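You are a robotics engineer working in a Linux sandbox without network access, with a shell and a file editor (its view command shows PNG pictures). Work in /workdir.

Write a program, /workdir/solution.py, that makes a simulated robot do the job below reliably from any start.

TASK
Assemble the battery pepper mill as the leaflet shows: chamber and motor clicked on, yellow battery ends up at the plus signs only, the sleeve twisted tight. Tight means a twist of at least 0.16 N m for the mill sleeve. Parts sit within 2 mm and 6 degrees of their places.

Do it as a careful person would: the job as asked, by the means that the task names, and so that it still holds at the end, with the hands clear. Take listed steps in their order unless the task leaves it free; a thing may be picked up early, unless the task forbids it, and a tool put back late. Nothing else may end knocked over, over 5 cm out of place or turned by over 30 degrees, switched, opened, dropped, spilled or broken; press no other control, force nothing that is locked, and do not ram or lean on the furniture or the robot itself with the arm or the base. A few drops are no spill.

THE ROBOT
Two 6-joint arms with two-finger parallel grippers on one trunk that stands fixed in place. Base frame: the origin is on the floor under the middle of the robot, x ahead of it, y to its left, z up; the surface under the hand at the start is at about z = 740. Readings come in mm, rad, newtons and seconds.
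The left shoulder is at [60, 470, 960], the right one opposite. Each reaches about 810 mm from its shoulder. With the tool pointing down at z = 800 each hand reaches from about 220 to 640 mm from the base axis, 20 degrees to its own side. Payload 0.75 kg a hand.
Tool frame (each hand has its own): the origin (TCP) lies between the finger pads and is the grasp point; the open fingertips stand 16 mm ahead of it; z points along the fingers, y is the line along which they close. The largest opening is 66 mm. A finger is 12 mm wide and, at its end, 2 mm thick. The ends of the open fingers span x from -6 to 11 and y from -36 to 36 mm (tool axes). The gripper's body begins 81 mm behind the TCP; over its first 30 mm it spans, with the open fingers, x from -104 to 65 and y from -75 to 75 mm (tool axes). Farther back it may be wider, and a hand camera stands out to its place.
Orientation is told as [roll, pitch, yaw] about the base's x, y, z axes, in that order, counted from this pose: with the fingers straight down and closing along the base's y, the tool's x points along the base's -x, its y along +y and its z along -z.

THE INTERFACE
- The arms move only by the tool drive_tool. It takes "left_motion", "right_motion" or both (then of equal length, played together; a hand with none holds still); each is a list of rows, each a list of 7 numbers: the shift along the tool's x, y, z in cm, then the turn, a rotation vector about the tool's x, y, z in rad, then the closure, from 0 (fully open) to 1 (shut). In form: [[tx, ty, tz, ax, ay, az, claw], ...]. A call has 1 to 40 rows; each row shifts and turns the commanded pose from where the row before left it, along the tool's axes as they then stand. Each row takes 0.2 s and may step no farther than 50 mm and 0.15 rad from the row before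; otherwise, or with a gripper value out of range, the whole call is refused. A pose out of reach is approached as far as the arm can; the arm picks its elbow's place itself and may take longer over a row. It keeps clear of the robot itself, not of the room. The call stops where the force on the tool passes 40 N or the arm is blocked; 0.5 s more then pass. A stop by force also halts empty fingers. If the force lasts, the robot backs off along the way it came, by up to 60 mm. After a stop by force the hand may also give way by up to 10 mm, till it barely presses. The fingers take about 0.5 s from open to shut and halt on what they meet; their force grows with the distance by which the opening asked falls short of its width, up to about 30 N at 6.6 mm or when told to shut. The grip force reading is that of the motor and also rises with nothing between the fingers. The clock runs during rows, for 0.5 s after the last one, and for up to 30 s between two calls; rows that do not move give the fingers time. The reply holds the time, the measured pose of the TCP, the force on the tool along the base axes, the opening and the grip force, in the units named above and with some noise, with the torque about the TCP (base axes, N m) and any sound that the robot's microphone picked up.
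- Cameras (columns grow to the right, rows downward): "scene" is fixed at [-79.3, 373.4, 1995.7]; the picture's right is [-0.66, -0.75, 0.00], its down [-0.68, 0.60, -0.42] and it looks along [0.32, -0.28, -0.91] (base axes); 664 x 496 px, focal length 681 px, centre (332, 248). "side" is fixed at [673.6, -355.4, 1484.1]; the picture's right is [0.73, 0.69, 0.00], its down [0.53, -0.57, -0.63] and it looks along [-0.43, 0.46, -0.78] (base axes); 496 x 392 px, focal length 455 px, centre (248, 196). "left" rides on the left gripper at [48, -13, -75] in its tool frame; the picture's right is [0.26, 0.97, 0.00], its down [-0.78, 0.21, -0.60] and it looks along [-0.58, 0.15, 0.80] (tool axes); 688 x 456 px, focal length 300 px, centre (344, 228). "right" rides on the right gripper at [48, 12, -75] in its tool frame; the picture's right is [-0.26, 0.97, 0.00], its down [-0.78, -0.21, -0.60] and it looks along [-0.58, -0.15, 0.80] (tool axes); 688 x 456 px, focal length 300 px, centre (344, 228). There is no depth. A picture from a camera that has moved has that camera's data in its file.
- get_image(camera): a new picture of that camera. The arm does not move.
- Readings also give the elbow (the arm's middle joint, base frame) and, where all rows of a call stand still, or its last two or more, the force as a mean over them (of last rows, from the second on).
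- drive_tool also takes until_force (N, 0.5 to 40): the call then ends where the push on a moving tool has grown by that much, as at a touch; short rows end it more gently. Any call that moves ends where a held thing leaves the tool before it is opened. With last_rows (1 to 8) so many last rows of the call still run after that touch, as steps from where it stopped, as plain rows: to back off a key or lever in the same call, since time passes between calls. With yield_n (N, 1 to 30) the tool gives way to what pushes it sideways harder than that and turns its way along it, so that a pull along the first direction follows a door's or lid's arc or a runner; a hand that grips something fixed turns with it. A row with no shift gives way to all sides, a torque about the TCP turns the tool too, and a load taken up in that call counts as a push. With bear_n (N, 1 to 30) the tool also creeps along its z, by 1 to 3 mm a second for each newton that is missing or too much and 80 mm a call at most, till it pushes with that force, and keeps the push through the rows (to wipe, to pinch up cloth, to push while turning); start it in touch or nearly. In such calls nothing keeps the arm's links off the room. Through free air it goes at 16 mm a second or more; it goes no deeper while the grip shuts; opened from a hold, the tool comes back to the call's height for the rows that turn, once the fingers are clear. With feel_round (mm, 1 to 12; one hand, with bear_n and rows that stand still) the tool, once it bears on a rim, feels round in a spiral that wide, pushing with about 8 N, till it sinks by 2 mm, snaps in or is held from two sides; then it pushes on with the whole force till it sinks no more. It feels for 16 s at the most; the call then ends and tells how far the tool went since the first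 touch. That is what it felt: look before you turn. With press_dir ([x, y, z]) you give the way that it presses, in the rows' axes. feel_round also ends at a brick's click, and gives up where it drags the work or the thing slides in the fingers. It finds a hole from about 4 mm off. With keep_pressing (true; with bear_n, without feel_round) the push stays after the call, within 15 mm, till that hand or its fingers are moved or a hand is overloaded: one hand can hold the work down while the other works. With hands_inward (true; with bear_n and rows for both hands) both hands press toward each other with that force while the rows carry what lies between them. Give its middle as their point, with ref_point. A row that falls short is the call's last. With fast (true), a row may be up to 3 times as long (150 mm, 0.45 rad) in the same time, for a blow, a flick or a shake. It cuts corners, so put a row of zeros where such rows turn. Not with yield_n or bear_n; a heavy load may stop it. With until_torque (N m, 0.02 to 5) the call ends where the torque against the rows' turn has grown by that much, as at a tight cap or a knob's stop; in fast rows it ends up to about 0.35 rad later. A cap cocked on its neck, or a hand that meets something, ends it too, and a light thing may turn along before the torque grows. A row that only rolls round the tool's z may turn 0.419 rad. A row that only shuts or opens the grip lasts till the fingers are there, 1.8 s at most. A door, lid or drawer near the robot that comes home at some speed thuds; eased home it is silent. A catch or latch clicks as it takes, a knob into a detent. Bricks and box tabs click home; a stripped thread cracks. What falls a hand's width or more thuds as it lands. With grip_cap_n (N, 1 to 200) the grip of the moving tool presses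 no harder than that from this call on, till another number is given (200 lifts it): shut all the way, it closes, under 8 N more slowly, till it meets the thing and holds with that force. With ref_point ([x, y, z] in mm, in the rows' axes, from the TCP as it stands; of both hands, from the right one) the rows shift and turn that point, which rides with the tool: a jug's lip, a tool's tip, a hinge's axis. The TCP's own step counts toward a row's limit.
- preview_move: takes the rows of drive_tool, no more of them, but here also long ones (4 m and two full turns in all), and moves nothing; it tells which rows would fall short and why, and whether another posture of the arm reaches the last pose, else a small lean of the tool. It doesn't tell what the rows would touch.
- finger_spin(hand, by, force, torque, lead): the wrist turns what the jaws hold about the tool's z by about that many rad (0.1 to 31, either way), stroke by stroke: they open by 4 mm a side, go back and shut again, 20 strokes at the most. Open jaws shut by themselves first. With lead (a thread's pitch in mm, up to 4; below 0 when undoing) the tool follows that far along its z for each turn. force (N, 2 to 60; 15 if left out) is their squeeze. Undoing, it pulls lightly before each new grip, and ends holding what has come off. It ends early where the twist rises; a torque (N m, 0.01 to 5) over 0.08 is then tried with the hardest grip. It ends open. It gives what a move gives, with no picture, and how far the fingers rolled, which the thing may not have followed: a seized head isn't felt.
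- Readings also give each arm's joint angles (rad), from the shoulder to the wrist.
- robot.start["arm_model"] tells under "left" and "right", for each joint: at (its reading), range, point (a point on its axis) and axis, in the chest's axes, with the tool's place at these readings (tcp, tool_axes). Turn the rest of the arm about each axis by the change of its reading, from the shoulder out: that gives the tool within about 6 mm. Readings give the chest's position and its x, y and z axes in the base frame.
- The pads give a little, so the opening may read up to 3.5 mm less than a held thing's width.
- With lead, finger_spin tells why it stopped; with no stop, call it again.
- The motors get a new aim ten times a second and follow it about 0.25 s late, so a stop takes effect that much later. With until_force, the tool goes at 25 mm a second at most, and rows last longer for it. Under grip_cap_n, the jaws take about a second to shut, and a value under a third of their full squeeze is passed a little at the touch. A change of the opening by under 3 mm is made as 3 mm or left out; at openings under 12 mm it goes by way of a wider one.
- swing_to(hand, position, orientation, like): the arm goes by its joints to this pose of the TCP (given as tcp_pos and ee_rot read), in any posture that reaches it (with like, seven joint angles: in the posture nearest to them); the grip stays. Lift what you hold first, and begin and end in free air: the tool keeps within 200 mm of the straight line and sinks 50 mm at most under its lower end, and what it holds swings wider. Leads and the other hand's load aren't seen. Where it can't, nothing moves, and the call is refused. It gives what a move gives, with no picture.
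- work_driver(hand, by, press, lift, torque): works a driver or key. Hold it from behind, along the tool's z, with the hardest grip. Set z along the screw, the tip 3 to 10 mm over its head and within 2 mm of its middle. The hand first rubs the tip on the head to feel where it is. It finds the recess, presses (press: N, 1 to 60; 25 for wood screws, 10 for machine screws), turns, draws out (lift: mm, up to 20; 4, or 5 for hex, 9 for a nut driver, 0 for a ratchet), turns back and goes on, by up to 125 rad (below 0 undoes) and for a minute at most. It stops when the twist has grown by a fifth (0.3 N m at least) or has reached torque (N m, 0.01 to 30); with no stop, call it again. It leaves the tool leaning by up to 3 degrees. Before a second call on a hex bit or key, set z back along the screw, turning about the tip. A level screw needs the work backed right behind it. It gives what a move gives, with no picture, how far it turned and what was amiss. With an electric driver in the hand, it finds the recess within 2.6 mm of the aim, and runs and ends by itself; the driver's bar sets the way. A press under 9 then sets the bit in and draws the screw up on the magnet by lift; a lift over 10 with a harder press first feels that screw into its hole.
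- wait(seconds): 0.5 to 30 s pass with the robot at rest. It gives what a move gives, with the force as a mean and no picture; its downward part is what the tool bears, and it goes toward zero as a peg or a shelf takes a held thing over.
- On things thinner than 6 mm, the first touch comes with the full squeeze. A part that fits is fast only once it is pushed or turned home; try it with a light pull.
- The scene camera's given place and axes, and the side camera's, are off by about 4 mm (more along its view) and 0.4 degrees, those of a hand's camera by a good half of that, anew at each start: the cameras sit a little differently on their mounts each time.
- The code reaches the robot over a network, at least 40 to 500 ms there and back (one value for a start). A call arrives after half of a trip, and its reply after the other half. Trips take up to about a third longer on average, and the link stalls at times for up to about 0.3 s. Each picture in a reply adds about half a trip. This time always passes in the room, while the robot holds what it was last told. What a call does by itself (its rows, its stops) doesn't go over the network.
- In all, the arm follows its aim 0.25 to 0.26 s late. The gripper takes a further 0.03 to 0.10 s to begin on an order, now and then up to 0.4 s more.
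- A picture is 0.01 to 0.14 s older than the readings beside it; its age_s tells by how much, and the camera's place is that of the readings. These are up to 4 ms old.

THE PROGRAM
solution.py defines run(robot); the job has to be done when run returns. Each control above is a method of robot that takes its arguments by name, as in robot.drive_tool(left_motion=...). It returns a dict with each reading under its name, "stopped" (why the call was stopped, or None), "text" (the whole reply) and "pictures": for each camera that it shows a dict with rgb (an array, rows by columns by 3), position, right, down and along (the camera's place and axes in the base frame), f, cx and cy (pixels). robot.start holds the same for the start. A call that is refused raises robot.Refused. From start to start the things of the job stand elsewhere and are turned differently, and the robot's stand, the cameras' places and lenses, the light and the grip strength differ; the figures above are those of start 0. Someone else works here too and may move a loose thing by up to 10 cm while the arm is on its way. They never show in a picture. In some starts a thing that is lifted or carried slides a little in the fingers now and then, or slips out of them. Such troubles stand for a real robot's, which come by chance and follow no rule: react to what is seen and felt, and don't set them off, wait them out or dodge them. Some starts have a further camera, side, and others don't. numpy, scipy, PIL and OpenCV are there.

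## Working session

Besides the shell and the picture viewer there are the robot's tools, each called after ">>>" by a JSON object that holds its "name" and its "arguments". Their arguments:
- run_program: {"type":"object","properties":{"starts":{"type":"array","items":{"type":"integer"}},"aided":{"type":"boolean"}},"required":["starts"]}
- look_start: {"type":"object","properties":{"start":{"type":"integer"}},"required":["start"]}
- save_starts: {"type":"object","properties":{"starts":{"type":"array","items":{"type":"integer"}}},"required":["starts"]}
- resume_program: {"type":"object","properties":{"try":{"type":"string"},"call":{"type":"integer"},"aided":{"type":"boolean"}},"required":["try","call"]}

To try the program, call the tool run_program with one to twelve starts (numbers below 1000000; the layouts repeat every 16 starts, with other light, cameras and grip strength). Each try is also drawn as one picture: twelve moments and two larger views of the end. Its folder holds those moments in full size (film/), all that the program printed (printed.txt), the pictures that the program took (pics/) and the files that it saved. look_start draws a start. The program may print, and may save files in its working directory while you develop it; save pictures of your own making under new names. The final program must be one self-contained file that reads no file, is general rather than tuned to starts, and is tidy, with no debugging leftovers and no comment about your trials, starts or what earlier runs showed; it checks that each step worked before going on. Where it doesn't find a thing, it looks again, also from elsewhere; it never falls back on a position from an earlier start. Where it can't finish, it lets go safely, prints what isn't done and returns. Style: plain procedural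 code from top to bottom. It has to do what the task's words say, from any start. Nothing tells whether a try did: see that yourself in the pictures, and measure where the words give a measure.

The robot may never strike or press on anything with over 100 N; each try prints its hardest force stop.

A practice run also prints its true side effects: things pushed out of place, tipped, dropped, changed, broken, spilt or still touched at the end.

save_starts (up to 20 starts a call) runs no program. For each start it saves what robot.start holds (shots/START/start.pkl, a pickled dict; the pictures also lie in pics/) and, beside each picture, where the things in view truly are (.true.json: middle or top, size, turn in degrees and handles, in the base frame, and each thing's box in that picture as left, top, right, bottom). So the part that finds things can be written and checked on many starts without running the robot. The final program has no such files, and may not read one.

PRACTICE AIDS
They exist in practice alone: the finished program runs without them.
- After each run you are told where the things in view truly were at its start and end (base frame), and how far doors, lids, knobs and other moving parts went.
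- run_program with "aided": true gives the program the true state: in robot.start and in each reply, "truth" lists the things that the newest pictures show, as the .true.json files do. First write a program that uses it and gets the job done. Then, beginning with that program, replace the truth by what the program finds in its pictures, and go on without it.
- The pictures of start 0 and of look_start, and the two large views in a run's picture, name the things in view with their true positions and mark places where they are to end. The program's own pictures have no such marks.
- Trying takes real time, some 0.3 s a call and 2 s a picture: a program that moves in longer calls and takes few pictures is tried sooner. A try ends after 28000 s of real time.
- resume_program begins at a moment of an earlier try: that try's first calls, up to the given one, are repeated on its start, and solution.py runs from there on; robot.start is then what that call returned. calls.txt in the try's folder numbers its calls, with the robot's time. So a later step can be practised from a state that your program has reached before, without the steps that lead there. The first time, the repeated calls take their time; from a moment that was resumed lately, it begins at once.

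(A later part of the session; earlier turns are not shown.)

```bash
cd /workdir && cat dev/src/j_grip.py dev/src/o_main.py
```

```text
# ---------------------------------------------------------------- the mill

# The parts in the order of the leaflet.
ORDER = [FOOT, RING, SHAFT, CHAMBER, MOTOR, BATTERY, BATTERY, BATTERY, BATTERY, SLEEVE]
# For each part: the height of its lower end over the foot's, and the heights over that at which it first
# has to be in line, at which it meets its opening, and to which it has to come while it is held.
SEATS = {RING: (25, 16, 16, 11), SHAFT: (25, 16, 16, 0), CHAMBER: (34.2, 49, 7, 0), MOTOR: (72, 11, 7, 0),
         BATTERY: (141, 39, 36, 30), SLEEVE: (86, 113, 91, 0)}
THREAD_LENGTH = 3.0


def on_mill(shape):
    return next((part for part in WORLD.mill if part.shape is shape), None)


def next_seat():
    """Where the next part belongs on the mill. The batteries for the minus wells go in upside down."""
    foot, shape = WORLD.mill[0], ORDER[len(WORLD.mill)]
    height, clear, entry, release = SEATS[shape]
    seat = new_part(shape, foot.pos + height * foot.rot[:, 2], foot.rot)
    if shape is BATTERY:
        well = WORLD.wells[len(WORLD.mill) - ORDER.index(BATTERY)]
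        seat.pos += on_mill(MOTOR).rot @ (WELLS[well] * [1, 1, 0])
        seat = seat if well in PLUS_WELLS else flipped(seat)
    seat.clear, seat.hover, seat.entry, seat.release = clear, clear + 25, entry, release
    return seat


# ---------------------------------------------------------------- choosing a grip

WIDTH = {FOOT: 52, RING: 26, SHAFT: 11, CHAMBER: 52, MOTOR: 45.6, BATTERY: 14, SLEEVE: 52}
# For each part: the heights at which it may be held, and how far ahead of the TCP that point may then lie.
GRIPS = {FOOT: ((21,), (5,)), RING: ((14.5,), (11.5,)), SHAFT: ((35.5,), (11, 14)), CHAMBER: ((35,), (5,)),
         MOTOR: ((50, 65, 80), (4, 10)), BATTERY: ((25.2, 23.7, 26.7), (12.3, 13.8)), SLEEVE: ((85, 105), (4, 10))}
# These parts drop into place by themselves once their ends are in.
DROPPING = (RING, BATTERY)
AZIMUTHS = np.radians(np.arange(0, 360, 10))


def opening_for(shape):
    return min(WIDTH[shape] + 24, FULL_OPENING)


def new_grip(shape, lean, roll, height, reach):
    """A way to hold a part, as its pose in the tool frame. At lean 0 the fingers come from over its top."""
    rot = tool_axes(0.0, np.pi / 2 - lean, roll)
    grip = new_part(shape, [0, 0, reach] - height * rot[2], rot.T)
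    grip.reach = reach
    return grip


def grips(shape):
    """All ways to hold a part, each with how well it is liked."""
    heights, reaches = GRIPS[shape]
    for lean, roll, height, reach in itertools.product(np.radians(np.arange(0, 181, 15)), (0, np.pi), heights, reaches):
        grip = new_grip(shape, lean, roll, height, reach)
        grip.pos[0] += PAD_MIDDLE
        skin = grip.pos + shape.skin @ grip.rot.T
        if min(solid_distance(solid, skin).min() for solid in BODY) > 8 and (lean > 0 or roll == 0):
            yield (1 - 0.1 * lean - 0.1 * heights.index(height)) * (1 if reach == reaches[0] else 0.5), grip


def stand_off(grip):
    """How far the hand has to draw back for its fingertips to be well clear of the part."""
    skin = grip.pos + grip.shape.skin @ grip.rot.T
    return FINGERTIP - skin[np.abs(skin[:, 0]) < 20, 2].min(initial=grip.reach) + 24


def way_out(grip, rot):
    """The shift that takes open fingers clear of a part that they have put on the mill."""
    return 40 * UP if grip.shape is BATTERY else -stand_off(grip) * rot[..., 2]


def tool_poses(grip, pos, rot):
    """Poses of the tool that go with a grip and the part's pose, turned all round the part's axis."""
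    axes = rot @ about(2, AZIMUTHS) @ grip.rot.T
    return pos - axes @ grip.pos, axes


def ease(hand, pos, rot, shifts):
    """How comfortably (up to 1) the arm takes tool poses and these shifts from them, and the postures."""
    q = np.array([inverse(hand, pos + shift, rot) for shift in [0] + shifts])
    comfort = np.minimum(ramp(leeway(q), 0.03, 0.3), ramp(q[..., 2], 0.45, 1.0)).min(axis=0)
    return np.where(np.abs(q - q[0]).max(axis=(0, 2)) < 0.9, comfort, 0), q


def roominess(hand, postures, limits, width, ignore):
    """From 0 to 1: how the gaps round an arm in some postures compare with the least and the ample ones."""
    gaps = [clearance(hand, q, width, ignore=ignore, other=parked(OTHER[hand])) for q in postures]
    return np.sqrt(np.minimum.reduce([ramp(gap, *limit) for gap, limit in zip(gaps, limits)]))


def table_options(hand, grip, place, ignore, least=0.0):
    """For each azimuth: how good a grip is to take a part from a place, or to set it down there (0: no good).

    Also gives the postures at the place, drawn back from it, and lifted.
    """
    pos, rot = tool_poses(grip, place.pos + 2 * UP * bool(grip.hand), upright_to(place.rot[:, 2]))
    value, q = ease(hand, pos, rot, [-stand_off(grip) * rot[..., 2], 40 * UP])
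    value *= ramp(-rot[:, 2, 2], 0, 0.4) * (1 - ramp(np.abs(rot[:, 2, 1]), 0.1, 0.7))
    good = value > least
    value[~good] = 0
    if good.any():
        value[good] *= roominess(hand, [q[0, good], q[:2, good].mean(axis=0), q[1, good]],
                                 [(-0.5, 8), (3, 10), (8, 18)], opening_for(grip.shape), ignore)
    return value, q


def seat_options(hand, grip, seat, ignore, least=0.0):
    """For each azimuth: how good a grip is to bring a part to its seat.

    Also gives the postures at the seat, hovering over it, and drawn away from it.
    """
    pos, rot = tool_poses(grip, seat.pos + seat.release * UP, seat.rot)
    value, q = ease(hand, pos, rot, [(seat.hover - seat.release) * UP, way_out(grip, rot)])
    good = value > least
    value[~good] = 0
    if good.any():
        tightest = (-5.5, 2) if grip.shape in DROPPING else (-1.5 if grip.hand else 0.5, 6)
        value[good] *= roominess(hand, q[:, good], [tightest, (8, 18), (5, 15)], WIDTH[grip.shape] + 5, ignore)
    return value, q


def takes(part, ignore):
    """The ways to get a part into a hand, the best first: (value, hand, grip)."""
    if part.hand:
        return [(1.0, part.hand, part)]
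    ways = [(liking * table_options(hand, grip, part, ignore)[0].max(), hand, grip)
            for liking, grip in grips(part.shape) for hand in HANDS]
    ways = [(value * (1 - whim), hand, grip) for (value, hand, grip), whim in zip(ways, whims(len(ways))) if value > 0]
    return sorted(ways, key=lambda way: -way[0])


def best_way(ways, options, goal, ignore, least=0.0):
    """Of some ways to take a part, the best one that also brings it to a goal: (value, hand, grip)."""
    best = (least, None, None)
    for value, hand, grip in ways:
        if value > best[0]:
            value *= options(hand, grip, goal, ignore, best[0] / value)[0].max()
            best = max(best, (value, hand, grip), key=lambda way: way[0])
    return best


def choose(hand, value, q, task):
    """The best of the options that the arm can get to; it goes there. Gives the option's index."""
    worth = value * (1 - whims(len(value))) - np.nan_to_num(sweep(q, posture(hand))) / 20000
    for i in np.argsort(-np.where(value > 0, worth, -9))[:4]:
        path = plan_path(hand, q[i]) if value[i] > 0 else None
        if path:
            take_path(hand, path)
            return i
    raise Trouble(f'the {hand} hand finds no way to {task}')


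# ---------------------------------------------------------------- room on the table

def room_at(points, ignore):
    """The level distance from some points to the nearest thing that stands or lies on the table."""
    things = [part.pos + part.shape.skin @ part.rot.T for part in WORLD.parts if part not in ignore and not part.hand]
    things = np.concatenate(things + [post.corners for post in WORLD.posts] + [np.zeros((1, 3))])
    room = norm(points[..., None, :2] - things[:, :2]).min(axis=-1)
    return np.minimum.reduce([room] + [solid_distance(stand, points) for stand in WORLD.stands])


def level_room(points):
    """The distance from some points to the nearest edge of a board."""
    edges = ndimage.maximum_filter(WORLD.floor, 3) != ndimage.minimum_filter(WORLD.floor, 3)
    return CELL * ndimage.distance_transform_edt(~edges)[cells(points)]


def floor_spots(low, high, step):
    spots = grid_points(low, high, step, [0.0]).reshape(-1, 3)
    spots[:, 2] = WORLD.floor[cells(spots)]
    return spots


def table_places(part):
    """Free, level places to set a part down at, standing or lying."""
    shape, spots = part.shape, floor_spots((260, -120), (490, 400), 15.0)
    worth = np.minimum(room_at(spots, [part]), 110) + np.minimum(level_room(spots), 15 + shape.height / 2)
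    worth -= 0.15 * norm(spots[:, :2] - [360, 80])
    for fixed in WORLD.mill[:1]:
        worth -= (170 - norm(spots - fixed.pos)).clip(min=0)
    for _ in range(6):
        spot = spots[worth.argmax()]
        worth[norm(spots - spot) < 70] = -np.inf
        for axis in [UP] * (shape is not BATTERY) + list(heading(AZIMUTHS[::3], 0 * AZIMUTHS[::3]).T):
            place = new_part(shape, spot + resting_height(shape, axis) * UP - axis * shape.height / 2, upright_to(axis))
            skin = place.pos + shape.skin @ place.rot.T
            if room_at(skin, [part]).min() > 25 and level_room(skin).min() > 6:
                yield place


def stopover(part, onward):
    """The best way to take a part to a place on the table: (value, hand, grip, place).

    Onward is a function that tells how good a place is for going on from there.
    """
    ways, best = takes(part, [part]), (0.0, None, None, None)
    for place in table_places(part) if ways else ():
        value, hand, grip = best_way(ways, table_options, place, [part], best[0])
        if hand:
            best = max(best, (min(value, onward(place)), hand, grip, place), key=lambda way: way[0])
            if best[0] > min(0.7 * ways[0][0], 0.3):
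                break
    return best


TURNER, HOLDER = 'left', 'right'
TURNING_GRIP = new_grip(SLEEVE, 0.0, 0.0, 105, 4)
HOLDING_GRIPS = [new_grip(MOTOR, np.radians(lean), 0.0, 3, 5) for lean in (80, 75, 70)]


def mill_worth(spots):
    """From 0 to 1: how good some spots are for the mill to stand at, for both arms' reach and for room."""
    value = np.ones(len(spots))
    for hand, grip in ((TURNER, TURNING_GRIP), (HOLDER, HOLDING_GRIPS[1])):
        pos, rot = tool_poses(grip, spots[:, None] + SEATS[grip.shape][0] * UP, np.eye(3))
        rot = np.tile(rot, (len(spots), 1, 1))
        comfort = ease(hand, pos.reshape(-1, 3), rot, [-stand_off(grip) * rot[..., 2]])[0]
        value = np.minimum(value, comfort.reshape(len(spots), -1).max(axis=1))
    for part in WORLD.parts:
        if part.shape in (MOTOR, BATTERY, SLEEVE) and part not in WORLD.mill and not part.hand:
            value *= 0.2 + 0.8 * ramp(norm(spots - middle(part)), 80, 100 if part.shape is MOTOR else 125)
    own = WORLD.mill + [part for part in WORLD.parts if part.shape is FOOT]
    value *= ramp(norm(spots[:, :2] - [340, 100]), 500, 0) * ramp(spots[:, 0], 230, 300)
    return value * ramp(room_at(spots, own), 32, 65) * ramp(level_room(spots), 25, 36)


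# ---------------------------------------------------------------- the job

MOST_STEPS, MOST_TROUBLES = 80, 10


def left_to_do():
    todo = [f'put on the {shape.name}' for shape in ORDER[max(len(WORLD.mill), 1):]]
    return todo + ['twist the sleeve tight'] * (not WORLD.tight) + ['click the motor on again'] * WORLD.motor_loose


def next_step():
    unchecked, to_fit = [part for part in WORLD.parts if part.checks], ORDER[len(WORLD.mill):]
    if WORLD.in_doubt or (to_fit and to_fit[0] in missing()):
        search()
    elif WORLD.troubles % 4 == 3 and any(arm.held for arm in ARM.values()):
        set_down_all()
    elif not WORLD.mill:
        set_up_foot()
    elif unchecked:
        check_seat(unchecked[0])
    elif on_mill(MOTOR) and not WORLD.wells:
        read_labels()
    elif to_fit:
        add_part()
    else:
        tighten()


def clear_hands():
    """Gets both hands into free air. A part that has left the fingers counts as lost."""
    for hand in (HOLDER, TURNER):
        arm = ARM[hand]
        pause()
        if arm.held and not holds(hand, arm.held.shape):
            WORLD.parts.remove(arm.held)
            arm.held, WORLD.in_doubt = None, True
        if not arm.held and arm.claw == 1:
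            drive(hand, [arm.read - SAG])
            set_opening(hand, min(arm.width + 24, FULL_OPENING))
        withdraw(hand)
        if arm.adrift:
            park(hand)
            anchor(hand)


def set_down_all():
    for hand in HANDS:
        place = ARM[hand].held and stopover(ARM[hand].held, lambda place: 1.0)[3]
        if place and not attempt(lambda: put_down(hand, place)):
            clear_hands()
        if ARM[hand].held:
            lower_blindly(hand)


def attempt(action):
    """Carries out an action and tells whether it worked; if not, it prints why."""
    try:
        action()
        return True
    except (Trouble, WORLD.robot.Refused, ValueError) as trouble:
        print(traceback.format_exc()) if not isinstance(trouble, Trouble) else 0; TRACE.clear()  # DEV
        print(f'{WORLD.reply["t"]:.0f} s: {trouble}')
        return False


def run(robot):
    start_arms(robot)
    vars(WORLD).update(parts=[], mill=[], wells=[], stands=[], posts=[], decoys=[], surveys=0, twists=0,
                       troubles=0, detours=0, calibrated=False, in_doubt=True, tight=False, motor_loose=False,
                       rng=np.random.default_rng(0),
                       floor=np.full(grid_points(AREA_LOW, AREA_HIGH, CELL, [TABLE]).shape[:2], TABLE))
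    work()


def work():
    for _ in range(MOST_STEPS):
        todo = left_to_do()
        if not todo or WORLD.troubles > MOST_TROUBLES:
            break
        if not attempt(next_step):
            WORLD.troubles += 1
            attempt(clear_hands)
        if len(left_to_do()) < len(todo):
            WORLD.troubles = WORLD.detours = 0
        step_done()  # DEV
    for action in (set_down_all, clear_hands, lambda: park(HOLDER), lambda: park(TURNER)):
        attempt(action)
    print('Not done: ' + ', '.join(left_to_do()) if left_to_do() else 'The mill is assembled and twisted tight.')
```

```bash
cd /workdir && cat dev/src/k_pick.py dev/src/l_place.py
```

```text
# ---------------------------------------------------------------- measuring parts

SURE = 0.3
# How far a part may be off, as shifts and turns: in the tool's axes when held, else in those of the base.
IN_HAND = np.array([2.5, 0.5, 2.5, 0.025, 0.1, 0.025])
ON_TABLE = np.array([2.0, 2.0, 1.0, 0.01, 0.01, 0.001])
NEARBY = np.vstack([np.zeros(3), ring_points(14.0, 0.0, AZIMUTHS[::6])])


def others_than(*parts):
    return [part for part in WORLD.parts if part not in parts]


def loose_parts(shape):
    return [part for part in others_than(*WORLD.mill) if part.shape is shape]


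def group_score(group):
    """How well the last fit laid the edges of some parts on those in the pictures, from 0 to 1."""
    support = sum(part.support for part in group)
    return sum(part.score * part.support for part in group) / support if support >= 25 else 0.0


def states(parts):
    return [(part, dict(vars(part))) for part in parts]


def recall(saved, rot=np.eye(3), shift=0.0):
    for part, state in saved:
        vars(part).update(state, pos=rot @ state['pos'] + shift, rot=rot @ state['rot'])


def refit(groups, views, **options):
    """Fits groups of parts to pictures and tells whether they show each group; if not, nothing is moved."""
    before = states(part for group, _ in groups for part in group)
    if views:
        fit_groups(groups, views, WORLD.parts, **options)
        if all(group_score(group) > SURE for group, _ in groups):
            return True
    recall(before)
    return False


def best_fit(group, views, moves, spread):
    """Like refit, for a group that may have moved: it is tried after each move, a turn and a shift, the first favoured."""
    before, best = states(group), (SURE, None)
    for i, (rot, shift) in enumerate(moves if views else ()):
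        recall(before, rot, shift)
        for share, starts in ((1.0, 100), (0.8, 30)):
            fit_groups([(group, share * spread)], views, WORLD.parts, starts=starts)
        best = max(best, (group_score(group) - 0.04 * (i > 0), states(group)), key=lambda tried: tried[0])
        TRACE.append('%.2f' % group_score(group))  # DEV
    recall(best[1] or before)
    print('DEV locate', group[-1].shape.name, len(group), len(views), *TRACE[:12], 'best %.2f' % best[0], (middle(group[0]) - middle(Record(**before[0][1]))).round(1), np.degrees(angle_between(group[0].rot[:, 2], before[0][1]['rot'][:, 2])).round(1)); TRACE.clear()  # DEV
    return best[1] is not None


def locate(group, views, shifts=NEARBY):
    return best_fit(group, views, [(np.eye(3), shift) for shift in shifts], ON_TABLE * [2.5, 2.5, 1, 1, 1, 1])


def colour_at(part, radius, heights, colour, views):
    """How like a colour (0 to 1) some rings round a part look, where the pictures show them."""
    rings, seen = ring_points(radius, np.array(heights)[:, None], AZIMUTHS).reshape(-1, 3), [np.zeros(5)]
    for view in views:
        pos, rot = world_pose(part, view)
        points = pos + rings @ rot.T
        seen.append(sample(layers(view)[colour], project(view, points)[0][None])[0, visible(view, points, WORLD.parts)])
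    return np.concatenate(seen).mean() / 255


def polarity(battery, views):
    """Above 0 if a battery's yellow end is where its model has it, below 0 if it is the other end."""
    return sum(sign * (colour_at(battery, 7.5, heights, 'yellow', views) - colour_at(battery, 7.5, heights, 'green', views))
               for heights, sign in (((39, 45), 1), ((5, 11), -1)))


def lose(part):
    WORLD.parts.remove(part)
    WORLD.decoys.append(part)
    WORLD.in_doubt = True
    raise Trouble(f'the {part.shape.name} is not where it was taken to be')


def examine(hand, part):
    """Fits a loose part to close pictures, trying it upright and the other way round too. Gives the pictures."""
    shape, views, others = part.shape, inspect(hand, part, 2), others_than(part)
    if not views:
        raise Trouble(f'the {hand} hand finds no place from which to see the {shape.name}')
    locate([part], views)
    twins = []
    for start in (part, flipped(part)):
        twins.append(new_part(shape, start.pos, start.rot))
        fit_part(twins[-1], views, 2.5, 0.1, others, starts=50)
        if abs(start.rot[2, 2]) > 0.9:
            axis = np.sign(start.rot[2, 2]) * UP
            centre = np.r_[middle(part)[:2], WORLD.floor[cells(middle(part))] + shape.height / 2]
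            twins.append(new_part(shape, centre - axis * shape.height / 2, aligned(twins[-1].rot, UP, axis)))
            fit_groups([([twins[-1]], ON_TABLE * [1.3, 1.3, 1, 0.6, 0.6, 1])], views, others, starts=50)
    best = max(twins, key=lambda twin: twin.score * twin.support ** 0.5 * (1 + 0.1 * (twin.rot[2, 2] > 0.999)))
    print('DEV examine', shape.name, [(round(float(t.score), 2), int(t.support), round(float(np.degrees(np.arccos(t.rot[2, 2]))))) for t in twins], (middle(best) - middle(part)).round(1), middle(best).round(1))  # DEV
    if best.score < SURE:
        lose(part)
    part.pos, part.rot = best.pos, best.rot
    print('DEV polarity', polarity(part, views)) if shape is BATTERY else 0  # DEV
    if (shape is RING and part.rot[2, 2] < -0.5) or (shape is BATTERY and polarity(part, views) < 0):
        part.pos, part.rot = flipped(part).pos, flipped(part).rot
    note_cradle(part)
    return views


def check_hold(hand):
    """Looks how the part lies in the hand: it may slide, or swing about the line between the pads."""
    part, view = ARM[hand].held, steady_look(hand)
    pinch, centre, axis = part.reach * UP, middle(part), part.rot[:, 2]
    swings = about(1, np.radians([0, 15, -15, 30, -30, 45, -45, 60, -60, 75, -75, 90, -90]))
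    moves = [(rot, pinch - rot @ (pinch + slide * axis)) for slide in (0, -10, 10) for rot in swings]
    if not holds(hand, part.shape) or not best_fit([part], [view], moves, IN_HAND * [1.5, 1, 1.5, 1, 1, 1]):
        raise Trouble(f'the {part.shape.name} is not held as it should be')
    if norm(middle(part) - centre) > 7 or angle_between(part.rot[:, 2], axis) > 0.15:
        raise Trouble(f'the {part.shape.name} has slid in the fingers')
    return view


# ---------------------------------------------------------------- picking up and setting down

def holds(hand, shape):
    return -6 < ARM[hand].width - WIDTH[shape] < 2.5


def centre_on(hand, pos, rot):
    """Brings the middle between the fingers onto that of this pose, so that both touch at once."""
    for _ in range(4):
        aside = pose_error(hand, pos, rot)[0] @ rot * [1, 1, 0]
        TRACE.append('c%.1f,%.1f' % tuple(aside[:2]))  # DEV
        if np.all(np.abs(aside) < [0.9, 0.45, 1]):
            break
        nudge(hand, np.zeros(3), 0.7 * rot @ aside, rot)
    print('DEV centre', *TRACE) if LOUD > 1 else 0; TRACE.clear()  # DEV


def grasp(hand, part, grip, like):
    """Advances the open fingers round a part and shuts them, gently at first."""
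    rot = aligned(like, grip.rot[:, 2], part.rot[:, 2])
    pos = part.pos - rot @ grip.pos
    if glide(hand, pos, rot, np.zeros(3), rot[:, 2]) < 3:
        centre_on(hand, pos, rot)
        set_opening(hand, 0.0, grip_cap_n=6)
        set_opening(hand, 0.0, grip_cap_n=200)
        pause()
        print('DEV closed', part.shape.name, ARM[hand].width, WORLD.reply[hand + '_gripper_force'])  # DEV
        if holds(hand, part.shape):
            return
    open_and_leave(hand, opening_for(part.shape), -stand_off(grip) * rot[:, 2])
    raise Trouble(f'the fingers did not get hold of the {part.shape.name}')


def open_and_leave(hand, width, shift):
    set_opening(hand, width)
    pause()
    shift_hand(hand, shift)


def pick(hand, part, grip, views):
    """Takes a part up from where it lies."""
    value, q = table_options(hand, grip, part, [part])
    set_opening(hand, opening_for(part.shape))
    best = choose(hand, value, q[1], f'take the {part.shape.name}')
    views, examined = views + [steady_look(hand)], middle(part)
    if not locate([part], views[-1:]) or norm(middle(part) - examined) > 5:
        raise Trouble(f'the {part.shape.name} is not seen where it lay a moment ago')
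    fit_part(part, views, 1.5, 0.03, WORLD.parts)
    grasp(hand, part, grip, forward(hand, q[0, best])[1])
    origin, frame = tool_pose(hand)
    pos, rot = (part.pos - origin) @ frame, frame.T @ part.rot
    along = (grip.reach * UP - pos) @ rot[:, 2]
    pinch, level = (pos + along * rot[:, 2]) * [1, 0, 1], unit(rot[:, 2] * [1, 0, 1])
    part.pos, part.rot, part.reach = pinch - along * level, aligned(rot, UP, level), grip.reach
    part.hand, ARM[hand].held = hand, part
    shift_hand(hand, 45 * UP)
    withdraw(hand)
    check_hold(hand)


def let_go(hand, width, shift):
    part = ARM[hand].held
    (part.pos, part.rot), part.hand, ARM[hand].held = world_pose(part), None, None
    open_and_leave(hand, width, shift)


def put_down(hand, place):
    """Sets the held part down on the table."""
    part = ARM[hand].held
    value, q = table_options(hand, part, place, [part])
    best = choose(hand, value, q[2], f'set the {part.shape.name} down')
    check_hold(hand)
    rot = aligned(forward(hand, q[0, best])[1], part.rot[:, 2], place.rot[:, 2])
    if glide(hand, place.pos - rot @ part.pos - 2 * UP, rot, middle(part), -UP) > 7:
        raise Trouble(f'something is in the way where the {part.shape.name} is to be set down')
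    let_go(hand, opening_for(part.shape), -stand_off(part) * rot[:, 2])


def lower_blindly(hand):
    """Lowers a part that is held in an unknown way onto a free spot until it touches, and lets go."""
    part, rot = ARM[hand].held, tool_axes(AZIMUTHS, np.pi / 2, 0.0)
    for place in table_places(part):
        pos = np.r_[middle(place)[:2], WORLD.floor[cells(middle(place))] + FINGERTIP + 3]
        value, q = ease(hand, pos, rot, [part.shape.height * UP])
        if value.any():
            value[value > 0] *= ramp(clearance(hand, q[0, value > 0], FULL_OPENING), -1, 9)
            glide(hand, pos, rot[choose(hand, value, q[1], f'lay the {part.shape.name} down')], np.zeros(3), -UP)
            let_go(hand, FULL_OPENING, 60 * UP)
            lose(part)
    raise Trouble(f'there is no room to lay the {part.shape.name} down')


def detours(part, options, goal, least):
    """Moves on the table that open a way from a part to a goal: (value, hand, grip, place, the part to move)."""
    def onward(place, ignore=()):
        return best_way(takes(place, [part, *ignore]), options, goal, [part, *ignore])[0]

    yield stopover(part, onward) + (part,)
    for other in others_than(part, *WORLD.mill) if not part.hand else ():
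        freed = onward(part, [other]) if norm(middle(other) - middle(part)) < 200 else 0
        if freed > least:
            yield stopover(other, lambda place: freed * (norm(middle(place) - middle(part)) > 150)) + (other,)


def get_hold(part, options, goal):
    """Takes a part with a grip that brings it to a goal, and gives the hand.

    Where there is no good grip, it moves the part or one that is in the way instead, and gives None.
    """
    def plan():
        return best_way(takes(part, [part]), options, goal, [part])

    views = []
    if not part.hand:
        hand = plan()[1] or ('left' if part.pos[1] > 0 else 'right')
        park(OTHER[hand])
        views = examine(hand, part)
    value, hand, grip = plan()
    print('DEV plan', part.shape.name, round(value, 2), hand, grip and (round(np.degrees(np.arccos(-grip.rot[2, 2]))), grip.reach), WORLD.reply['t'])  # DEV
    place, moved = None, part
    if value < 0.2:
        detour = max(detours(part, options, goal, 2 * value), key=lambda way: way[0])
        print('DEV detour', detour[0], detour[1], detour[3] and middle(detour[3]), detour[4].shape.name)  # DEV
        if detour[0] > (2 + 2 * WORLD.detours) * value:
            value, hand, grip, place, moved = detour
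            WORLD.detours += 1
    if not hand:
        raise Trouble(f'there is no way to take the {part.shape.name} to its place')
    park(OTHER[hand])
    if not moved.hand:
        pick(hand, moved, grip, views if moved is part else examine(hand, moved))
    if place:
        put_down(hand, place)
    return None if place else hand


# ---------------------------------------------------------------- putting a part on the mill

SNAPPING = (CHAMBER, MOTOR)
MOST_CHECKS = 3
# The openings at which both fingertips meet the top of a part.
TIP_OPENING = {RING: 19, SHAFT: 0, CHAMBER: 46, MOTOR: 0, BATTERY: 0}


def pose_over(part, seat, height, like):
    """The tool's pose that has the held part this high over its seat."""
    rot = aligned(like, part.rot[:, 2], seat.rot[:, 2])
    return seat.pos + height * WORLD.mill[0].rot[:, 2] - rot @ part.pos, rot


def ends(seat):
    """The heights, in a part's own frame, of its lower and its upper end when it is on the mill."""
    return (0.0, seat.shape.height) if seat.rot[2, 2] > 0 else (seat.shape.height, 0.0)


def junction(seat):
    """Points round the opening that a part goes into, and round the part's end as it hovers there."""
    base, radius = seat.pos + ends(seat)[0] * seat.rot[:, 2], max(seat.shape.radius, 13) + 1.5
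    return np.concatenate([base + ring_points(radius, seat.clear + rise, AZIMUTHS[::3]) for rise in (1, 14)])


def measure(views, scale, *groups):
    """Fits the mill, and further groups of parts, to the same pictures. From scale 1 on it may have been pushed."""
    views, spread = [view for view in views if view], np.r_[ON_TABLE[:5], 0.04 if on_mill(MOTOR) else 0.001]
    if scale >= 1 and not locate(WORLD.mill, views):
        WORLD.in_doubt = True
        raise Trouble('the mill is not where it was taken to be')
    if not refit([*groups, (WORLD.mill, spread * scale)], views):
        raise Trouble('the pictures do not show the mill and its next part as they should be')


def line_up(hand):
    """Brings the held part to just over its opening, measuring with both hands' cameras. Gives the tool's axes."""
    part, helper, seat = ARM[hand].held, OTHER[hand], next_seat()
    value, q = seat_options(hand, part, seat, [part])
    best = choose(hand, value, q[1], f'bring the {part.shape.name} to the mill')
    like = forward(hand, q[0, best])[1]

    def side_view(known):
        return look_at(helper, junction(next_seat()), [known], [part], 120.0, q[:, best], steepest=0.7)

    measure([side_view(check_hold(hand)), steady_look(hand)], 1.5, ([part], IN_HAND * 1.5))
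    if norm(next_seat().pos - seat.pos) > 12:
        raise Trouble('the mill has been moved')
    for height in (8, 6, 4):
        seat = next_seat()
        glide(hand, *pose_over(part, seat, seat.clear + height, like), part.pos + ends(seat)[0] * part.rot[:, 2], -UP)
        first = steady_look(helper)
        views = [first, side_view(first), look(hand)]
        before = world_pose(part)[0] - seat.pos
        measure(views, 0.7, ([part], IN_HAND * 0.7))
        print('DEV lined', [bool(v) for v in views], (world_pose(part)[0] - next_seat().pos - before).round(1), round(part.score, 2), round(group_score(WORLD.mill), 2))  # DEV
        if norm(world_pose(part)[0] - next_seat().pos - before) < 1.8:
            break
    return like


def yielding(hand, point):
    """The change of an arm's command that presses a point of the tool straight down with 1 N more."""
    pos, rot = tool_pose(hand)
    return -jacobian(hand, posture(hand), pos + rot @ point)[2] / STIFFNESS


def clicked():
    return 'snap' in WORLD.sounds


def press(hand, point, most):
    """Presses straight down with a point of the tool, harder and harder until it snaps; then eases off."""
    arm, (pos, rot) = ARM[hand], tool_pose(hand)
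    jac, way = jacobian(hand, posture(hand), pos + rot @ point), yielding(hand, point)
    lag, load = arm.command - arm.read, 0
    while load < most and not clicked():
        miss = pose_error(hand, pos, rot, point)[0]
        if miss[2] > 7 or arm.force[2] > 33:
            break
        drive(hand, [arm.command + 4 * way + np.linalg.solve(jac, np.r_[miss[:2], np.zeros(4)])], rest=2)
        load += 4
        print('DEV press', load, (-pose_error(hand, pos, rot, point)[0]).round(1), np.degrees(turn_vector(tool_pose(hand)[1] @ rot.T)).round(1), arm.force) if LOUD > 1 else 0  # DEV
    drive(hand, [arm.read + lag + 2 * way], rest=2)
    print('DEV eased', load, (-pose_error(hand, pos, rot, point)[0]).round(1), arm.force)  # DEV


def release_height(hand, seat, like):
    """How far over its seat the held part is let go: if it can drop into place, where the fingers are still clear."""
    part = ARM[hand].held
    for height in steps(seat.release, seat.entry - 3, 1) if part.shape in DROPPING else [seat.release]:
        q = posture_near(hand, *pose_over(part, seat, height, like), posture(hand))
        if clearance(hand, q, WIDTH[part.shape] + 5)[0] > 2.5:
            break
    return height


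def put_on(hand):
    """Lowers the held part into its place, clicks it on if it is of that kind, and lets go."""
    part, like = ARM[hand].held, line_up(hand)
    seat, snaps = next_seat(), part.shape in SNAPPING
    tip, goal = part.pos + ends(seat)[0] * part.rot[:, 2], release_height(hand, seat, like) - 2.0 * snaps
    WORLD.sounds = ''
    height = goal + glide(hand, *pose_over(part, seat, goal, like), tip, -UP)
    print('DEV height', round(height, 1), 'entry', seat.entry, 'goal', goal, ARM[hand].force)  # DEV
    if height > min(seat.entry - 1.5, seat.release + 6):
        raise Trouble(f'the {part.shape.name} stops {height:.0f} mm over its place')
    if snaps:
        press(hand, tip, 36)
    width = WIDTH[part.shape] + 5 if part.shape in DROPPING else opening_for(part.shape)
    let_go(hand, width, way_out(part, tool_pose(hand)[1]))
    part.pos, part.rot, part.checks = seat.pos, aligned(part.rot, UP, seat.rot[:, 2]), MOST_CHECKS


def seen_on_mill(part, views):
    """Fits the next part to pictures, at or over its seat, and tells whether they show it there."""
    seat, spread = next_seat(), np.array([1, 1, 3, 0.02, 0.02, 0.02])
    twins = [new_part(part.shape, seat.pos + rise * UP, part.rot) for rise in steps(0, seat.entry, 9)]
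    for twin in twins:
        fit_part(twin, views, spread[:3], spread[3:], others_than(part))
    best = max(twins, key=lambda twin: twin.score * twin.support ** 0.5)
    part.pos, part.rot = best.pos, best.rot
    print('DEV seated?', [(round(float(t.score), 2), int(t.support)) for t in twins], colour_at(part, 10.6, [16.6], 'red', views) if part.shape is RING else polarity(part, views) if part.shape is BATTERY else '')  # DEV
    if part.shape is RING and colour_at(part, 10.6, [16.6], 'red', views) > 0.5:
        return False
    if part.shape is BATTERY and polarity(part, views) < 0.2:
        return False
    return refit([([part], spread), (WORLD.mill, ON_TABLE)], views)


def push_home(part):
    """Presses a part that is in line down with the fingertips."""
    shape, upper = part.shape, ends(part)[1]
    grip = new_grip(shape, np.pi * (upper == 0), 0.0, upper, FINGERTIP)
    grip.pos[0] = 4 * (TIP_OPENING[shape] == 0)
    hand = max(HANDS, key=lambda hand: table_options(hand, grip, part, WORLD.parts)[0].max())
    value, q = table_options(hand, grip, part, [part] + WORLD.mill)
    park(OTHER[hand])
    set_opening(hand, TIP_OPENING[shape])
    best = choose(hand, value, q[1], f'press the {shape.name}')
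    side = look_at(OTHER[hand], skin_points(part), [], [part], 150.0, q[:2, best], steepest=0.7)
    if not refit([([part] + WORLD.mill, ON_TABLE)], [view for view in (side, steady_look(hand)) if view]):
        raise Trouble(f'the {shape.name} is not seen under the fingertips')
    rot = aligned(forward(hand, q[0, best])[1], UP, -UP)
    sunk = middle(part)[2] - middle(next_seat())[2] + 2
    if glide(hand, part.pos - rot @ grip.pos - sunk * UP, rot, FINGERTIP * UP, -UP) > 1:
        press(hand, FINGERTIP * UP, 40 if shape in SNAPPING else 8)
    shift_hand(hand, 40 * UP)


def add_part():
    """Puts the next part on the mill, or makes a move that prepares that."""
    seat = next_seat()
    loose = loose_parts(seat.shape)
    if len(loose) > 1:
        loose.sort(key=lambda part: (not part.hand, -best_way(takes(part, [part]), seat_options, seat, [part])[0]))
    hand = get_hold(loose[0], seat_options, seat)
    if hand:
        put_on(hand)


def check_seat(part):
    """Counts a part as fitted once it is seen in its place, and presses it if it is not home.

    When its checks are used up, it counts as loose again, and so is taken off and put on anew.
    """
    shape, views = part.shape, []
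    part.checks -= 1
    points = junction(next_seat()) if shape in DROPPING else skin_points(part)
    for hand in HANDS:
        views += filter(None, [look_at(hand, points, views, [part], 110 + 0.5 * shape.height, steepest=0.8)])
    if not locate(WORLD.mill + [part], views) or not seen_on_mill(part, views):
        lose(part)
    seat = next_seat()
    off, lean = middle(part) - middle(seat), angle_between(part.rot[:, 2], seat.rot[:, 2])
    print('DEV off seat', shape.name, off.round(1), np.degrees(lean).round(1), round(part.score, 2), part.support, WORLD.sounds)  # DEV
    if norm(off[:2]) > 2.5 or lean > 0.1 or off[2] > 1.6 or (shape in SNAPPING and part.checks and not clicked()):
        if part.checks and shape in TIP_OPENING:
            push_home(part)
        raise Trouble(f'the {shape.name} was not home: {norm(off):.1f} mm and {np.degrees(lean):.0f} degrees off')
    part.pos, part.rot, part.checks = seat.pos, aligned(part.rot, UP, seat.rot[:, 2]), 0
    WORLD.mill.append(part)


def read_labels():
    """Finds out which wells are at the plus labels. Of each kind, the one farther from the batteries is filled first."""
    motor, views = on_mill(MOTOR), []
    top = motor.pos + np.concatenate([ring_points(23.5, height, AZIMUTHS[::3]) for height in (LABEL_FROM, 106)])
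    for hand in HANDS:
        views += filter(None, [look_at(hand, top, views, [motor], 130.0, steepest=0.75)])
    if not turn_to_labels(motor, views, others_than(motor)):
        raise Trouble('the labels of the motor cannot be read')
    measure(views, 1.0)
    source = SHOULDER['left' if sum(part.pos[1] - motor.pos[1] for part in loose_parts(BATTERY)) > 0 else 'right']
    WORLD.wells = [well for kind in (PLUS_WELLS, MINUS_WELLS)
                   for well in sorted(kind, key=lambda well: (motor.rot @ WELLS[well]) @ (source - motor.pos))]


def set_up_foot():
    """Stands the foot where both hands can work on the mill, unless it stands at such a place."""
    foot = loose_parts(FOOT)[0]
    spots = floor_spots((285, 20), (450, 200), 10.0)
    worth = mill_worth(spots)
    here = mill_worth(foot.pos[None])[0] if foot.rot[2, 2] > 0.995 and not foot.hand else 0
    print('DEV foot', foot.pos.round(), round(here, 2), spots[worth.argmax()], worth.max().round(2))  # DEV
    if here < min(0.5, 0.7 * worth.max()):
        place = new_part(FOOT, spots[worth.argmax()], np.eye(3))
        hand = get_hold(foot, table_options, place)
        if hand:
            put_down(hand, place)
        return
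    park('right')
    examine('left', foot)
    if foot.rot[2, 2] > 0.995:
        WORLD.mill = [foot]
```

```bash
cd /workdir && cat dev/src/m_twist.py dev/src/n_search.py dev/g1.py
```

```text
# ---------------------------------------------------------------- twisting the sleeve tight

WOUND_UP = 2.7
# Torques in N m: what has to be felt, with a margin over the 0.16 asked for, and where the turn ends early.
TIGHT_TWIST, ENOUGH_TWIST = 0.21, 0.55
HOLDING_RISES = (0.0, 1.5, 4.5)


def twist_felt(hand):
    """The mean torque with which the sleeve resists a clockwise turn."""
    readings = []
    for _ in range(4):
        pause()
        readings.append(-ARM[hand].moment @ tool_pose(hand)[1][:, 2])
    return np.mean(readings)


def roll(hand, angle):
    """Turns the tool clockwise about its own axis."""
    drive(hand, [ARM[hand].command - SIDE[hand] * angle * np.eye(6)[5]])


def grip_sleeve():
    """Takes the sleeve from above, with the wrist wound up for a long turn."""
    sleeve, rot = on_mill(SLEEVE), tool_axes(0.0, np.pi / 2, 0.0)
    top = sleeve.pos - rot @ TURNING_GRIP.pos
    q = inverse(TURNER, *tool_poses(TURNING_GRIP, sleeve.pos + stand_off(TURNING_GRIP) * UP, np.eye(3)))
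    if np.isnan(q).all():
        raise Trouble('the sleeve is out of reach from above')
    goal = q[np.nanargmin(np.abs(q[:, 5] - SIDE[TURNER] * WOUND_UP))]
    set_opening(TURNER, FULL_OPENING)
    travel(TURNER, goal)
    band = sleeve.pos + np.concatenate([ring_points(27.0, height, AZIMUTHS[::3]) for height in (0, 110, 135)])
    side = look_at(HOLDER, band, [], [], 190.0, [goal, inverse(TURNER, top, forward(TURNER, goal)[1])], steepest=0.4)
    measure([side, steady_look(TURNER)], 1.5)
    grasp(TURNER, sleeve, TURNING_GRIP, forward(TURNER, goal)[1])


def hold_flange(rise):
    """Takes the mill from the side by the motor's flange, since the motor can turn in the chamber. Gives the grip."""
    motor, choices = on_mill(MOTOR), []
    for grip in HOLDING_GRIPS:
        pos, rot = tool_poses(grip, motor.pos, np.eye(3))
        value, q = ease(HOLDER, pos, rot, [-stand_off(grip) * rot[..., 2]])
        good = value > 0
        for postures in q[:, good] if good.any() else ():
            value[good] *= ramp(clearance(HOLDER, postures, FULL_OPENING, ignore=WORLD.mill), 3, 20) ** 0.5
        choices.append((value, q, grip))
    value, q, grip = max(choices, key=lambda choice: choice[0].max())
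    set_opening(HOLDER, FULL_OPENING)
    best = choose(HOLDER, value, q[1], 'hold the mill')
    measure([steady_look(HOLDER)], 1.0)
    grasp(HOLDER, new_part(CHAMBER, motor.pos + rise * UP, motor.rot), grip, forward(HOLDER, q[0, best])[1])
    print('DEV holder', (tool_pose(HOLDER)[0] + 5 * tool_pose(HOLDER)[1][:, 2] - WORLD.mill[0].pos).round(1), value.max())  # DEV
    return grip


def click_on_again():
    """Draws the sleeve and the motor up a little and presses them down until the motor snaps in."""
    pos, rot = tool_pose(TURNER)
    glide(TURNER, pos + 4.5 * UP, rot, np.zeros(3), UP)
    WORLD.sounds = ''
    glide(TURNER, pos, rot, np.zeros(3), -UP)
    press(TURNER, np.zeros(3), 40)
    WORLD.motor_loose = not clicked()


def tighten():
    """Runs the sleeve down its thread, then twists it tight against the other hand, pressing down meanwhile."""
    arm, sleeve, foot = ARM[TURNER], on_mill(SLEEVE), on_mill(FOOT)
    park(HOLDER)
    grip_sleeve()
    idle, lag, way = twist_felt(TURNER), arm.command - arm.read, yielding(TURNER, np.zeros(3))
    WORLD.sounds = ''
    if not WORLD.tight:
        drive(TURNER, [arm.command + 7 * way])
        for _ in range(4 * (not WORLD.twists)):
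            roll(TURNER, 0.78)
        sleeve.pos = foot.pos + (SEATS[SLEEVE][0] - THREAD_LENGTH) * foot.rot[:, 2]
        drive(TURNER, [arm.command + 12 * way])
        grip = hold_flange(HOLDING_RISES[WORLD.twists % len(HOLDING_RISES)])
        WORLD.twists += 1
        felt = [0.0]
        while len(felt) < 20 and felt[-1] < ENOUGH_TWIST:
            roll(TURNER, 0.075)
            felt.append(twist_felt(TURNER) - idle)
        print('DEV twist', round(idle, 2), np.array(felt), arm.force, WORLD.sounds)  # DEV
        WORLD.tight = np.mean(sorted(felt)[-2:]) > TIGHT_TWIST
        WORLD.motor_loose |= 'pop' in WORLD.sounds
        roll(TURNER, -felt[-1] / 12)
        open_and_leave(HOLDER, FULL_OPENING, -stand_off(grip) * tool_pose(HOLDER)[1][:, 2])
        drive(TURNER, [arm.read + lag], rest=2)
    if WORLD.motor_loose:
        click_on_again()
    open_and_leave(TURNER, FULL_OPENING, stand_off(TURNING_GRIP) * UP)
    measure([steady_look(HOLDER), look(TURNER)], 1.0)
    if WORLD.motor_loose or not WORLD.tight:
        raise Trouble('the motor has come loose' if WORLD.tight else 'the sleeve does not feel tight yet')


# ---------------------------------------------------------------- searching the table

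WANTED = [SLEEVE, FOOT, MOTOR, BATTERY, BATTERY, BATTERY, BATTERY, RING, CHAMBER, SHAFT]


def missing():
    """The shapes of the parts whose places are not known, the most telling ones first."""
    shapes = list(WANTED)
    for part in WORLD.parts:
        shapes.remove(part.shape)
    return shapes


def survey():
    """Pictures of the table from both hands. Each further survey is taken from somewhat other places."""
    rng, views = np.random.default_rng(WORLD.surveys), []
    scatter = np.array([25, 25, 0, 10, 3, 10]) * (WORLD.surveys > 0)
    WORLD.surveys += 1
    for hand in HANDS:
        park(OTHER[hand])
        if not ARM[hand].held:
            set_opening(hand, FULL_OPENING)
        for pose in rng.normal(SURVEY, scatter):
            for rise in (0, 40, 80, 120):
                q = mirrored_posture(hand, pose + [0, 0, rise, 0, 0, 0])
                path = leeway(q) > 0.02 and clearance(hand, q, load=ARM[hand].held)[0] > 25 and plan_path(hand, q)
                if path:
                    take_path(hand, path)
                    views.append(steady_look(hand))
                    break
        park(hand)
    return views


def mill_views(views):
    return best_views(WORLD.mill[-1], views, others_than(*WORLD.mill), 5)


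def find_mill(views, volume):
    """Fits the mill to a survey: where it was, or else wherever something as red as its foot stands.

    A mill that is not found and has nothing clicked on it yet is looked for as single parts.
    """
    foot, before, best = WORLD.mill[0], states(WORLD.mill), (SURE, None)
    spots = [guess.pos for guess in colour_guesses(FOOT, volume, 8) if abs(guess.rot[2, 2]) > 0.9]
    for shift in [np.zeros(3)] + [(spot - foot.pos) * [1, 1, 0] for spot in spots]:
        recall(before, shift=shift)
        if locate(WORLD.mill, mill_views(views), NEARBY[:1]):
            best = max(best, (group_score(WORLD.mill), states(WORLD.mill)), key=lambda tried: tried[0])
    recall(best[1] or before)
    if not best[1]:
        if on_mill(CHAMBER):
            raise Trouble('the mill is not to be seen standing on the table')
        WORLD.parts, WORLD.mill = others_than(*WORLD.mill), []


def find_part(shape, views, volume):
    """A missing part: on the mill if it is the next one and is seen there, else the best match on the table."""
    if WORLD.mill and shape is ORDER[len(WORLD.mill)] and (shape is not BATTERY or WORLD.wells):
        part = next_seat()
        if seen_on_mill(part, mill_views(views)) and part.score > SURE + 0.05:
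            part.checks = MOST_CHECKS
            return part
    found = candidates(shape, volume, views, WORLD.parts)
    for part in found:
        part.worth -= 0.15 * sum(decoy.shape is shape and norm(middle(decoy) - middle(part)) < 12
                                 for decoy in WORLD.decoys)
    print('DEV found', shape.name, [(middle(p).round().tolist(), round(float(p.worth), 2)) for p in found[:2]])  # DEV
    return max((part for part in found if part.worth > 0.33), key=lambda part: part.worth, default=None)


def search():
    """Looks over the table, checks that the known parts are in their places, and finds the others."""
    views = survey()
    if not WORLD.calibrated:
        if not calibrate(views):
            for hand in HANDS:
                set_calibration(hand, np.zeros(30))
            raise Trouble('the pictures do not agree well enough to calibrate the arms')
        WORLD.calibrated = True
        find_stands(views)
        find_boards(views)
    find_parts(views)
    WORLD.in_doubt = bool(missing()) and WORLD.surveys < 2
    if missing():
        raise Trouble('not to be seen: ' + ', '.join(shape.name for shape in missing()))


def find_parts(views):
    fine, coarse = (colour_volume(views, AREA_LOW, AREA_HIGH, voxel) for voxel in (3.5, 7))

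    def account_for(part):
        take_out(fine, part)
        take_out(coarse, part)
        note_cradle(part)

    for part in others_than(*WORLD.mill):
        if not part.hand:
            if locate([part], best_views(part, views, others_than(part), 5), NEARBY[:1]) and part.score > SURE + 0.05:
                account_for(part)
            else:
                WORLD.parts.remove(part)
    if WORLD.mill:
        find_mill(views, coarse)
    for part in WORLD.mill:
        account_for(part)
    for shape in missing():
        part = find_part(shape, views, coarse if shape in (FOOT, MOTOR, SLEEVE) else fine)
        if part:
            WORLD.parts.append(part)
            account_for(part)


exec(open('dev/load.py').read())
def setup(s):
    n,a,w=undump('dev/cal/%d.pkl'%s); ARM.update(a); vars(WORLD).update(w)
    parts,WORLD.floor,WORLD.stands=undump('dev/cal/f%d.pkl'%s)
    for i,p in enumerate(parts):
        if p.shape is RING and p.rot[2,2]<0: parts[i]=p=flipped(p)
    WORLD.parts=parts; WORLD.posts=[]; [note_cradle(p) for p in parts]
    WORLD.mill=[]; WORLD.reply={'t':0}; WORLD.wells=[0,1,2,3]; WORLD.troubles=0; WORLD.detours=0; WORLD.rng=np.random.default_rng(0)
    for h in HANDS: ARM[h].read=parked(h); ARM[h].width=66
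def nm(h,g): return '%s%d/%g'%(h[0],round(np.degrees(np.arccos(-g.rot[2,2]))),g.reach) if g else '--'
if __name__=='__main__':
  for s in map(int,sys.argv[1:]):
    setup(s); t=time.time(); foot=[p for p in WORLD.parts if p.shape is FOOT][0]
    spots=floor_spots((285,20),(450,200),10.); w=mill_worth(spots); here=mill_worth(foot.pos[None])[0]
    out='L%d foot %s %.2f -> %s %.2f'%(s,foot.pos[:2].round(),here,spots[w.argmax()][:2],w.max())
    if here<min(0.5,0.7*w.max()):
        pl=new_part(FOOT,spots[w.argmax()],np.eye(3)); v,h,g=best_way(takes(foot,[foot]),table_options,pl,[foot]); out+=' move %.2f %s'%(v,nm(h,g)); foot.pos,foot.rot=pl.pos,pl.rot
    WORLD.mill=[foot]
    for k in ORDER[1:]:
        seat=next_seat()
        for n in range(3):
            (v,h,g),P=max(((best_way(takes(p,[p]),seat_options,seat,[p]),p) for p in loose_parts(k)),key=lambda x:x[0][0])
            out+='|%s %.2f %s'%(k.name[-3:],v,nm(h,g))
            if v>=0.2: break
            t0=time.time(); d=max(detours(P,seat_options,seat,2*v),key=lambda w:w[0]); out+=' DETOUR %.2f %s %s %s t%.0f'%(d[0],nm(d[1],d[2]),d[4].shape.name,middle(d[3]).round() if d[3] else '',time.time()-t0)
            if d[0]<=2*v: break
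            d[4].pos,d[4].rot=d[3].pos,d[3].rot
        P.pos,P.rot=seat.pos,seat.rot; WORLD.mill.append(P)
    print(out,'t%.0f'%(time.time()-t),flush=True)
```

```bash
cd /workdir && (python3 dev/g1.py 0 1 2 3 4 5 6 7 > /tmp/g_a.txt 2>&1 & python3 dev/g1.py 8 9 10 11 12 13 14 15 > /tmp/g_b.txt 2>&1; wait); cat /tmp/g_a.txt /tmp/g_b.txt
```

```text
L0 foot [369. 134.] 0.28 -> [365. 100.] 0.66 move 1.00 l0/5|ing 1.00 l0/11.5|aft 1.00 l0/11|ber 1.00 l0/5|tor 0.39 l90/4|ery 0.52 r90/12.3|ery 0.51 r90/12.3|ery 0.42 r90/12.3|ery 0.50 r90/12.3|eve 0.85 r75/4 t46
L1 foot [469. 132.] 0.08 -> [305. 100.] 0.85 move 0.97 l15/5|ing 0.57 l30/11.5|aft 0.97 l15/11|ber 1.00 l0/5|tor 0.83 l90/4|ery 0.51 r90/12.3|ery 0.51 r90/12.3|ery 0.28 r105/12.3|ery 0.21 l105/12.3|eve 0.11 l75/10 DETOUR 0.28 r120/10 sleeve [260. -75. 766.] t8|eve 0.46 r105/4 t45
L2 foot [397.  44.] 0.08 -> [305.  60.] 0.88 move 0.97 l15/5|ing 1.00 l0/11.5|aft 1.00 l0/11|ber 1.00 l0/5|tor 0.74 l90/4|ery 0.47 r90/12.3|ery 0.47 r90/12.3|ery 0.35 r90/12.3|ery 0.45 r90/12.3|eve 0.82 r90/4 t37
L3 foot [474. 202.] 0.00 -> [305. 100.] 0.82 move 1.00 l0/5|ing 0.48 l30/11.5|aft 1.00 l0/11|ber 1.00 l0/5|tor 0.31 l90/10|ery 0.46 r90/12.3|ery 0.44 r90/12.3|ery 0.23 r105/12.3|ery 0.14 l90/12.3 DETOUR 0.13 l90/12.3 battery [470. 150. 747.] t10|eve 0.02 r105/10 DETOUR 0.01 r105/10 sleeve [260. -75. 766.] t2 t43
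L4 foot [507. 113.] 0.00 -> [305.  60.] 0.89 move 0.96 l15/5|ing 1.00 l0/11.5|aft 0.95 l30/11|ber 1.00 l0/5|tor 0.62 l90/4|ery 0.50 r90/12.3|ery 0.48 r90/12.3|ery 0.25 r105/12.3|ery 0.25 r105/12.3|eve 0.60 r60/4 t26
L5 foot [496.  47.] 0.00 -> [315.  60.] 0.91 move 0.90 l30/5|ing 0.94 l15/11.5|aft 0.97 l15/11|ber 0.95 l30/5|tor 0.66 l90/4|ery 0.50 r90/12.3|ery 0.49 r90/12.3|ery 0.36 r90/12.3|ery 0.45 r90/12.3|eve 0.66 r90/4 t31
L6 foot [372.  83.] 0.67 -> [335.  90.] 0.85|ing 1.00 l0/11.5|aft 1.00 l0/11|ber 1.00 l0/5|tor 0.87 l75/4|ery 0.51 r90/12.3|ery 0.50 r90/12.3|ery 0.42 r90/12.3|ery 0.47 r90/12.3|eve 0.90 r45/4 t43
L7 foot [429.  -6.] 0.00 -> [385. 110.] 0.69 move 0.93 l30/5|ing 0.95 l30/11.5|aft 0.74 r45/11|ber 0.95 l30/5|tor 0.38 l90/10|ery 0.53 r90/12.3|ery 0.53 r90/12.3|ery 0.43 r90/12.3|ery 0.51 r90/12.3|eve 0.85 r60/4 t35
L8 foot [408.  74.] 0.37 -> [315. 100.] 0.82 move 0.97 l0/5|ing 1.00 l0/11.5|aft 0.97 l15/11|ber 0.97 l15/5|tor 0.76 l75/4|ery 0.50 r90/12.3|ery 0.49 r90/12.3|ery 0.34 r90/12.3|ery 0.46 r90/12.3|eve 0.63 r90/4 t38
L9 foot [503.  25.] 0.00 -> [405.  90.] 0.56 move 0.72 l30/5|ing 1.00 l0/11.5|aft 0.95 l30/11|ber 1.00 l0/5|tor 0.87 l75/4|ery 0.52 r90/12.3|ery 0.49 r90/12.3|ery 0.40 r90/12.3|ery 0.48 r90/12.3|eve 0.07 r90/10 DETOUR 0.15 r120/10 sleeve [260.   0. 766.] t5|eve 0.30 r105/4 t38
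L10 foot [387. 167.] 0.17 -> [375. 150.] 0.31 move 1.00 l0/5|ing 1.00 l0/11.5|aft 1.00 l0/11|ber 1.00 l0/5|tor 0.81 l45/4|ery 0.50 r90/12.3|ery 0.46 r90/12.3|ery 0.37 l90/12.3|ery 0.08 r90/13.8 DETOUR 0.06 l90/13.8 battery [290. 390. 757.] t15|eve 0.82 r75/4 t57
L11 foot [448. 130.] 0.21 -> [375. 100.] 0.71 move 1.00 l0/5|ing 1.00 l0/11.5|aft 1.00 l0/11|ber 1.00 l0/5|tor 0.92 l45/4|ery 0.52 r90/12.3|ery 0.50 r90/12.3|ery 0.40 r90/12.3|ery 0.48 r90/12.3|eve 0.85 r75/4 t36
L12 foot [407.  28.] 0.00 -> [315.  60.] 0.90 move 0.97 l15/5|ing 1.00 l0/11.5|aft 0.00 -- DETOUR 0.20 l105/14 burr shaft [350. 300. 758.] t7|aft 0.27 l60/14|ber 1.00 l0/5|tor 0.63 r60/4|ery 0.50 r90/12.3|ery 0.48 r90/12.3|ery 0.35 r90/12.3|ery 0.47 r90/12.3|eve 0.85 r75/4 t44
L13 foot [481.  74.] 0.00 -> [405.  80.] 0.57 move 0.93 l30/5|ing 1.00 l0/11.5|aft 1.00 l0/11|ber 1.00 l0/5|tor 0.87 l75/4|ery 0.51 r90/12.3|ery 0.51 r90/12.3|ery 0.40 r90/12.3|ery 0.48 r90/12.3|eve 0.62 r90/4 t31
L14 foot [408.  86.] 0.06 -> [425. 100.] 0.46 move 1.00 l0/5|ing 1.00 l0/11.5|aft 0.95 l30/11|ber 1.00 l0/5|tor 0.59 l90/4|ery 0.48 r90/12.3|ery 0.47 r90/12.3|ery 0.38 r90/12.3|ery 0.46 r90/12.3|eve 0.78 r75/4 t36
L15 foot [488. 142.] 0.00 -> [295.  30.] 0.71 move 0.97 l15/5|ing 0.95 l30/11.5|aft 1.00 l0/11|ber 1.00 l0/5|tor 0.74 l90/4|ery 0.48 r90/12.3|ery 0.27 r105/12.3|ery 0.30 l90/12.3|ery 0.00 -- DETOUR 0.04 l45/4 sleeve [380. 180. 813.] t17|ery 0.04 r90/13.8 DETOUR 0.04 l90/13.8 battery [395. 315. 757.] t9|eve 0.95 l15/4 t63
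```

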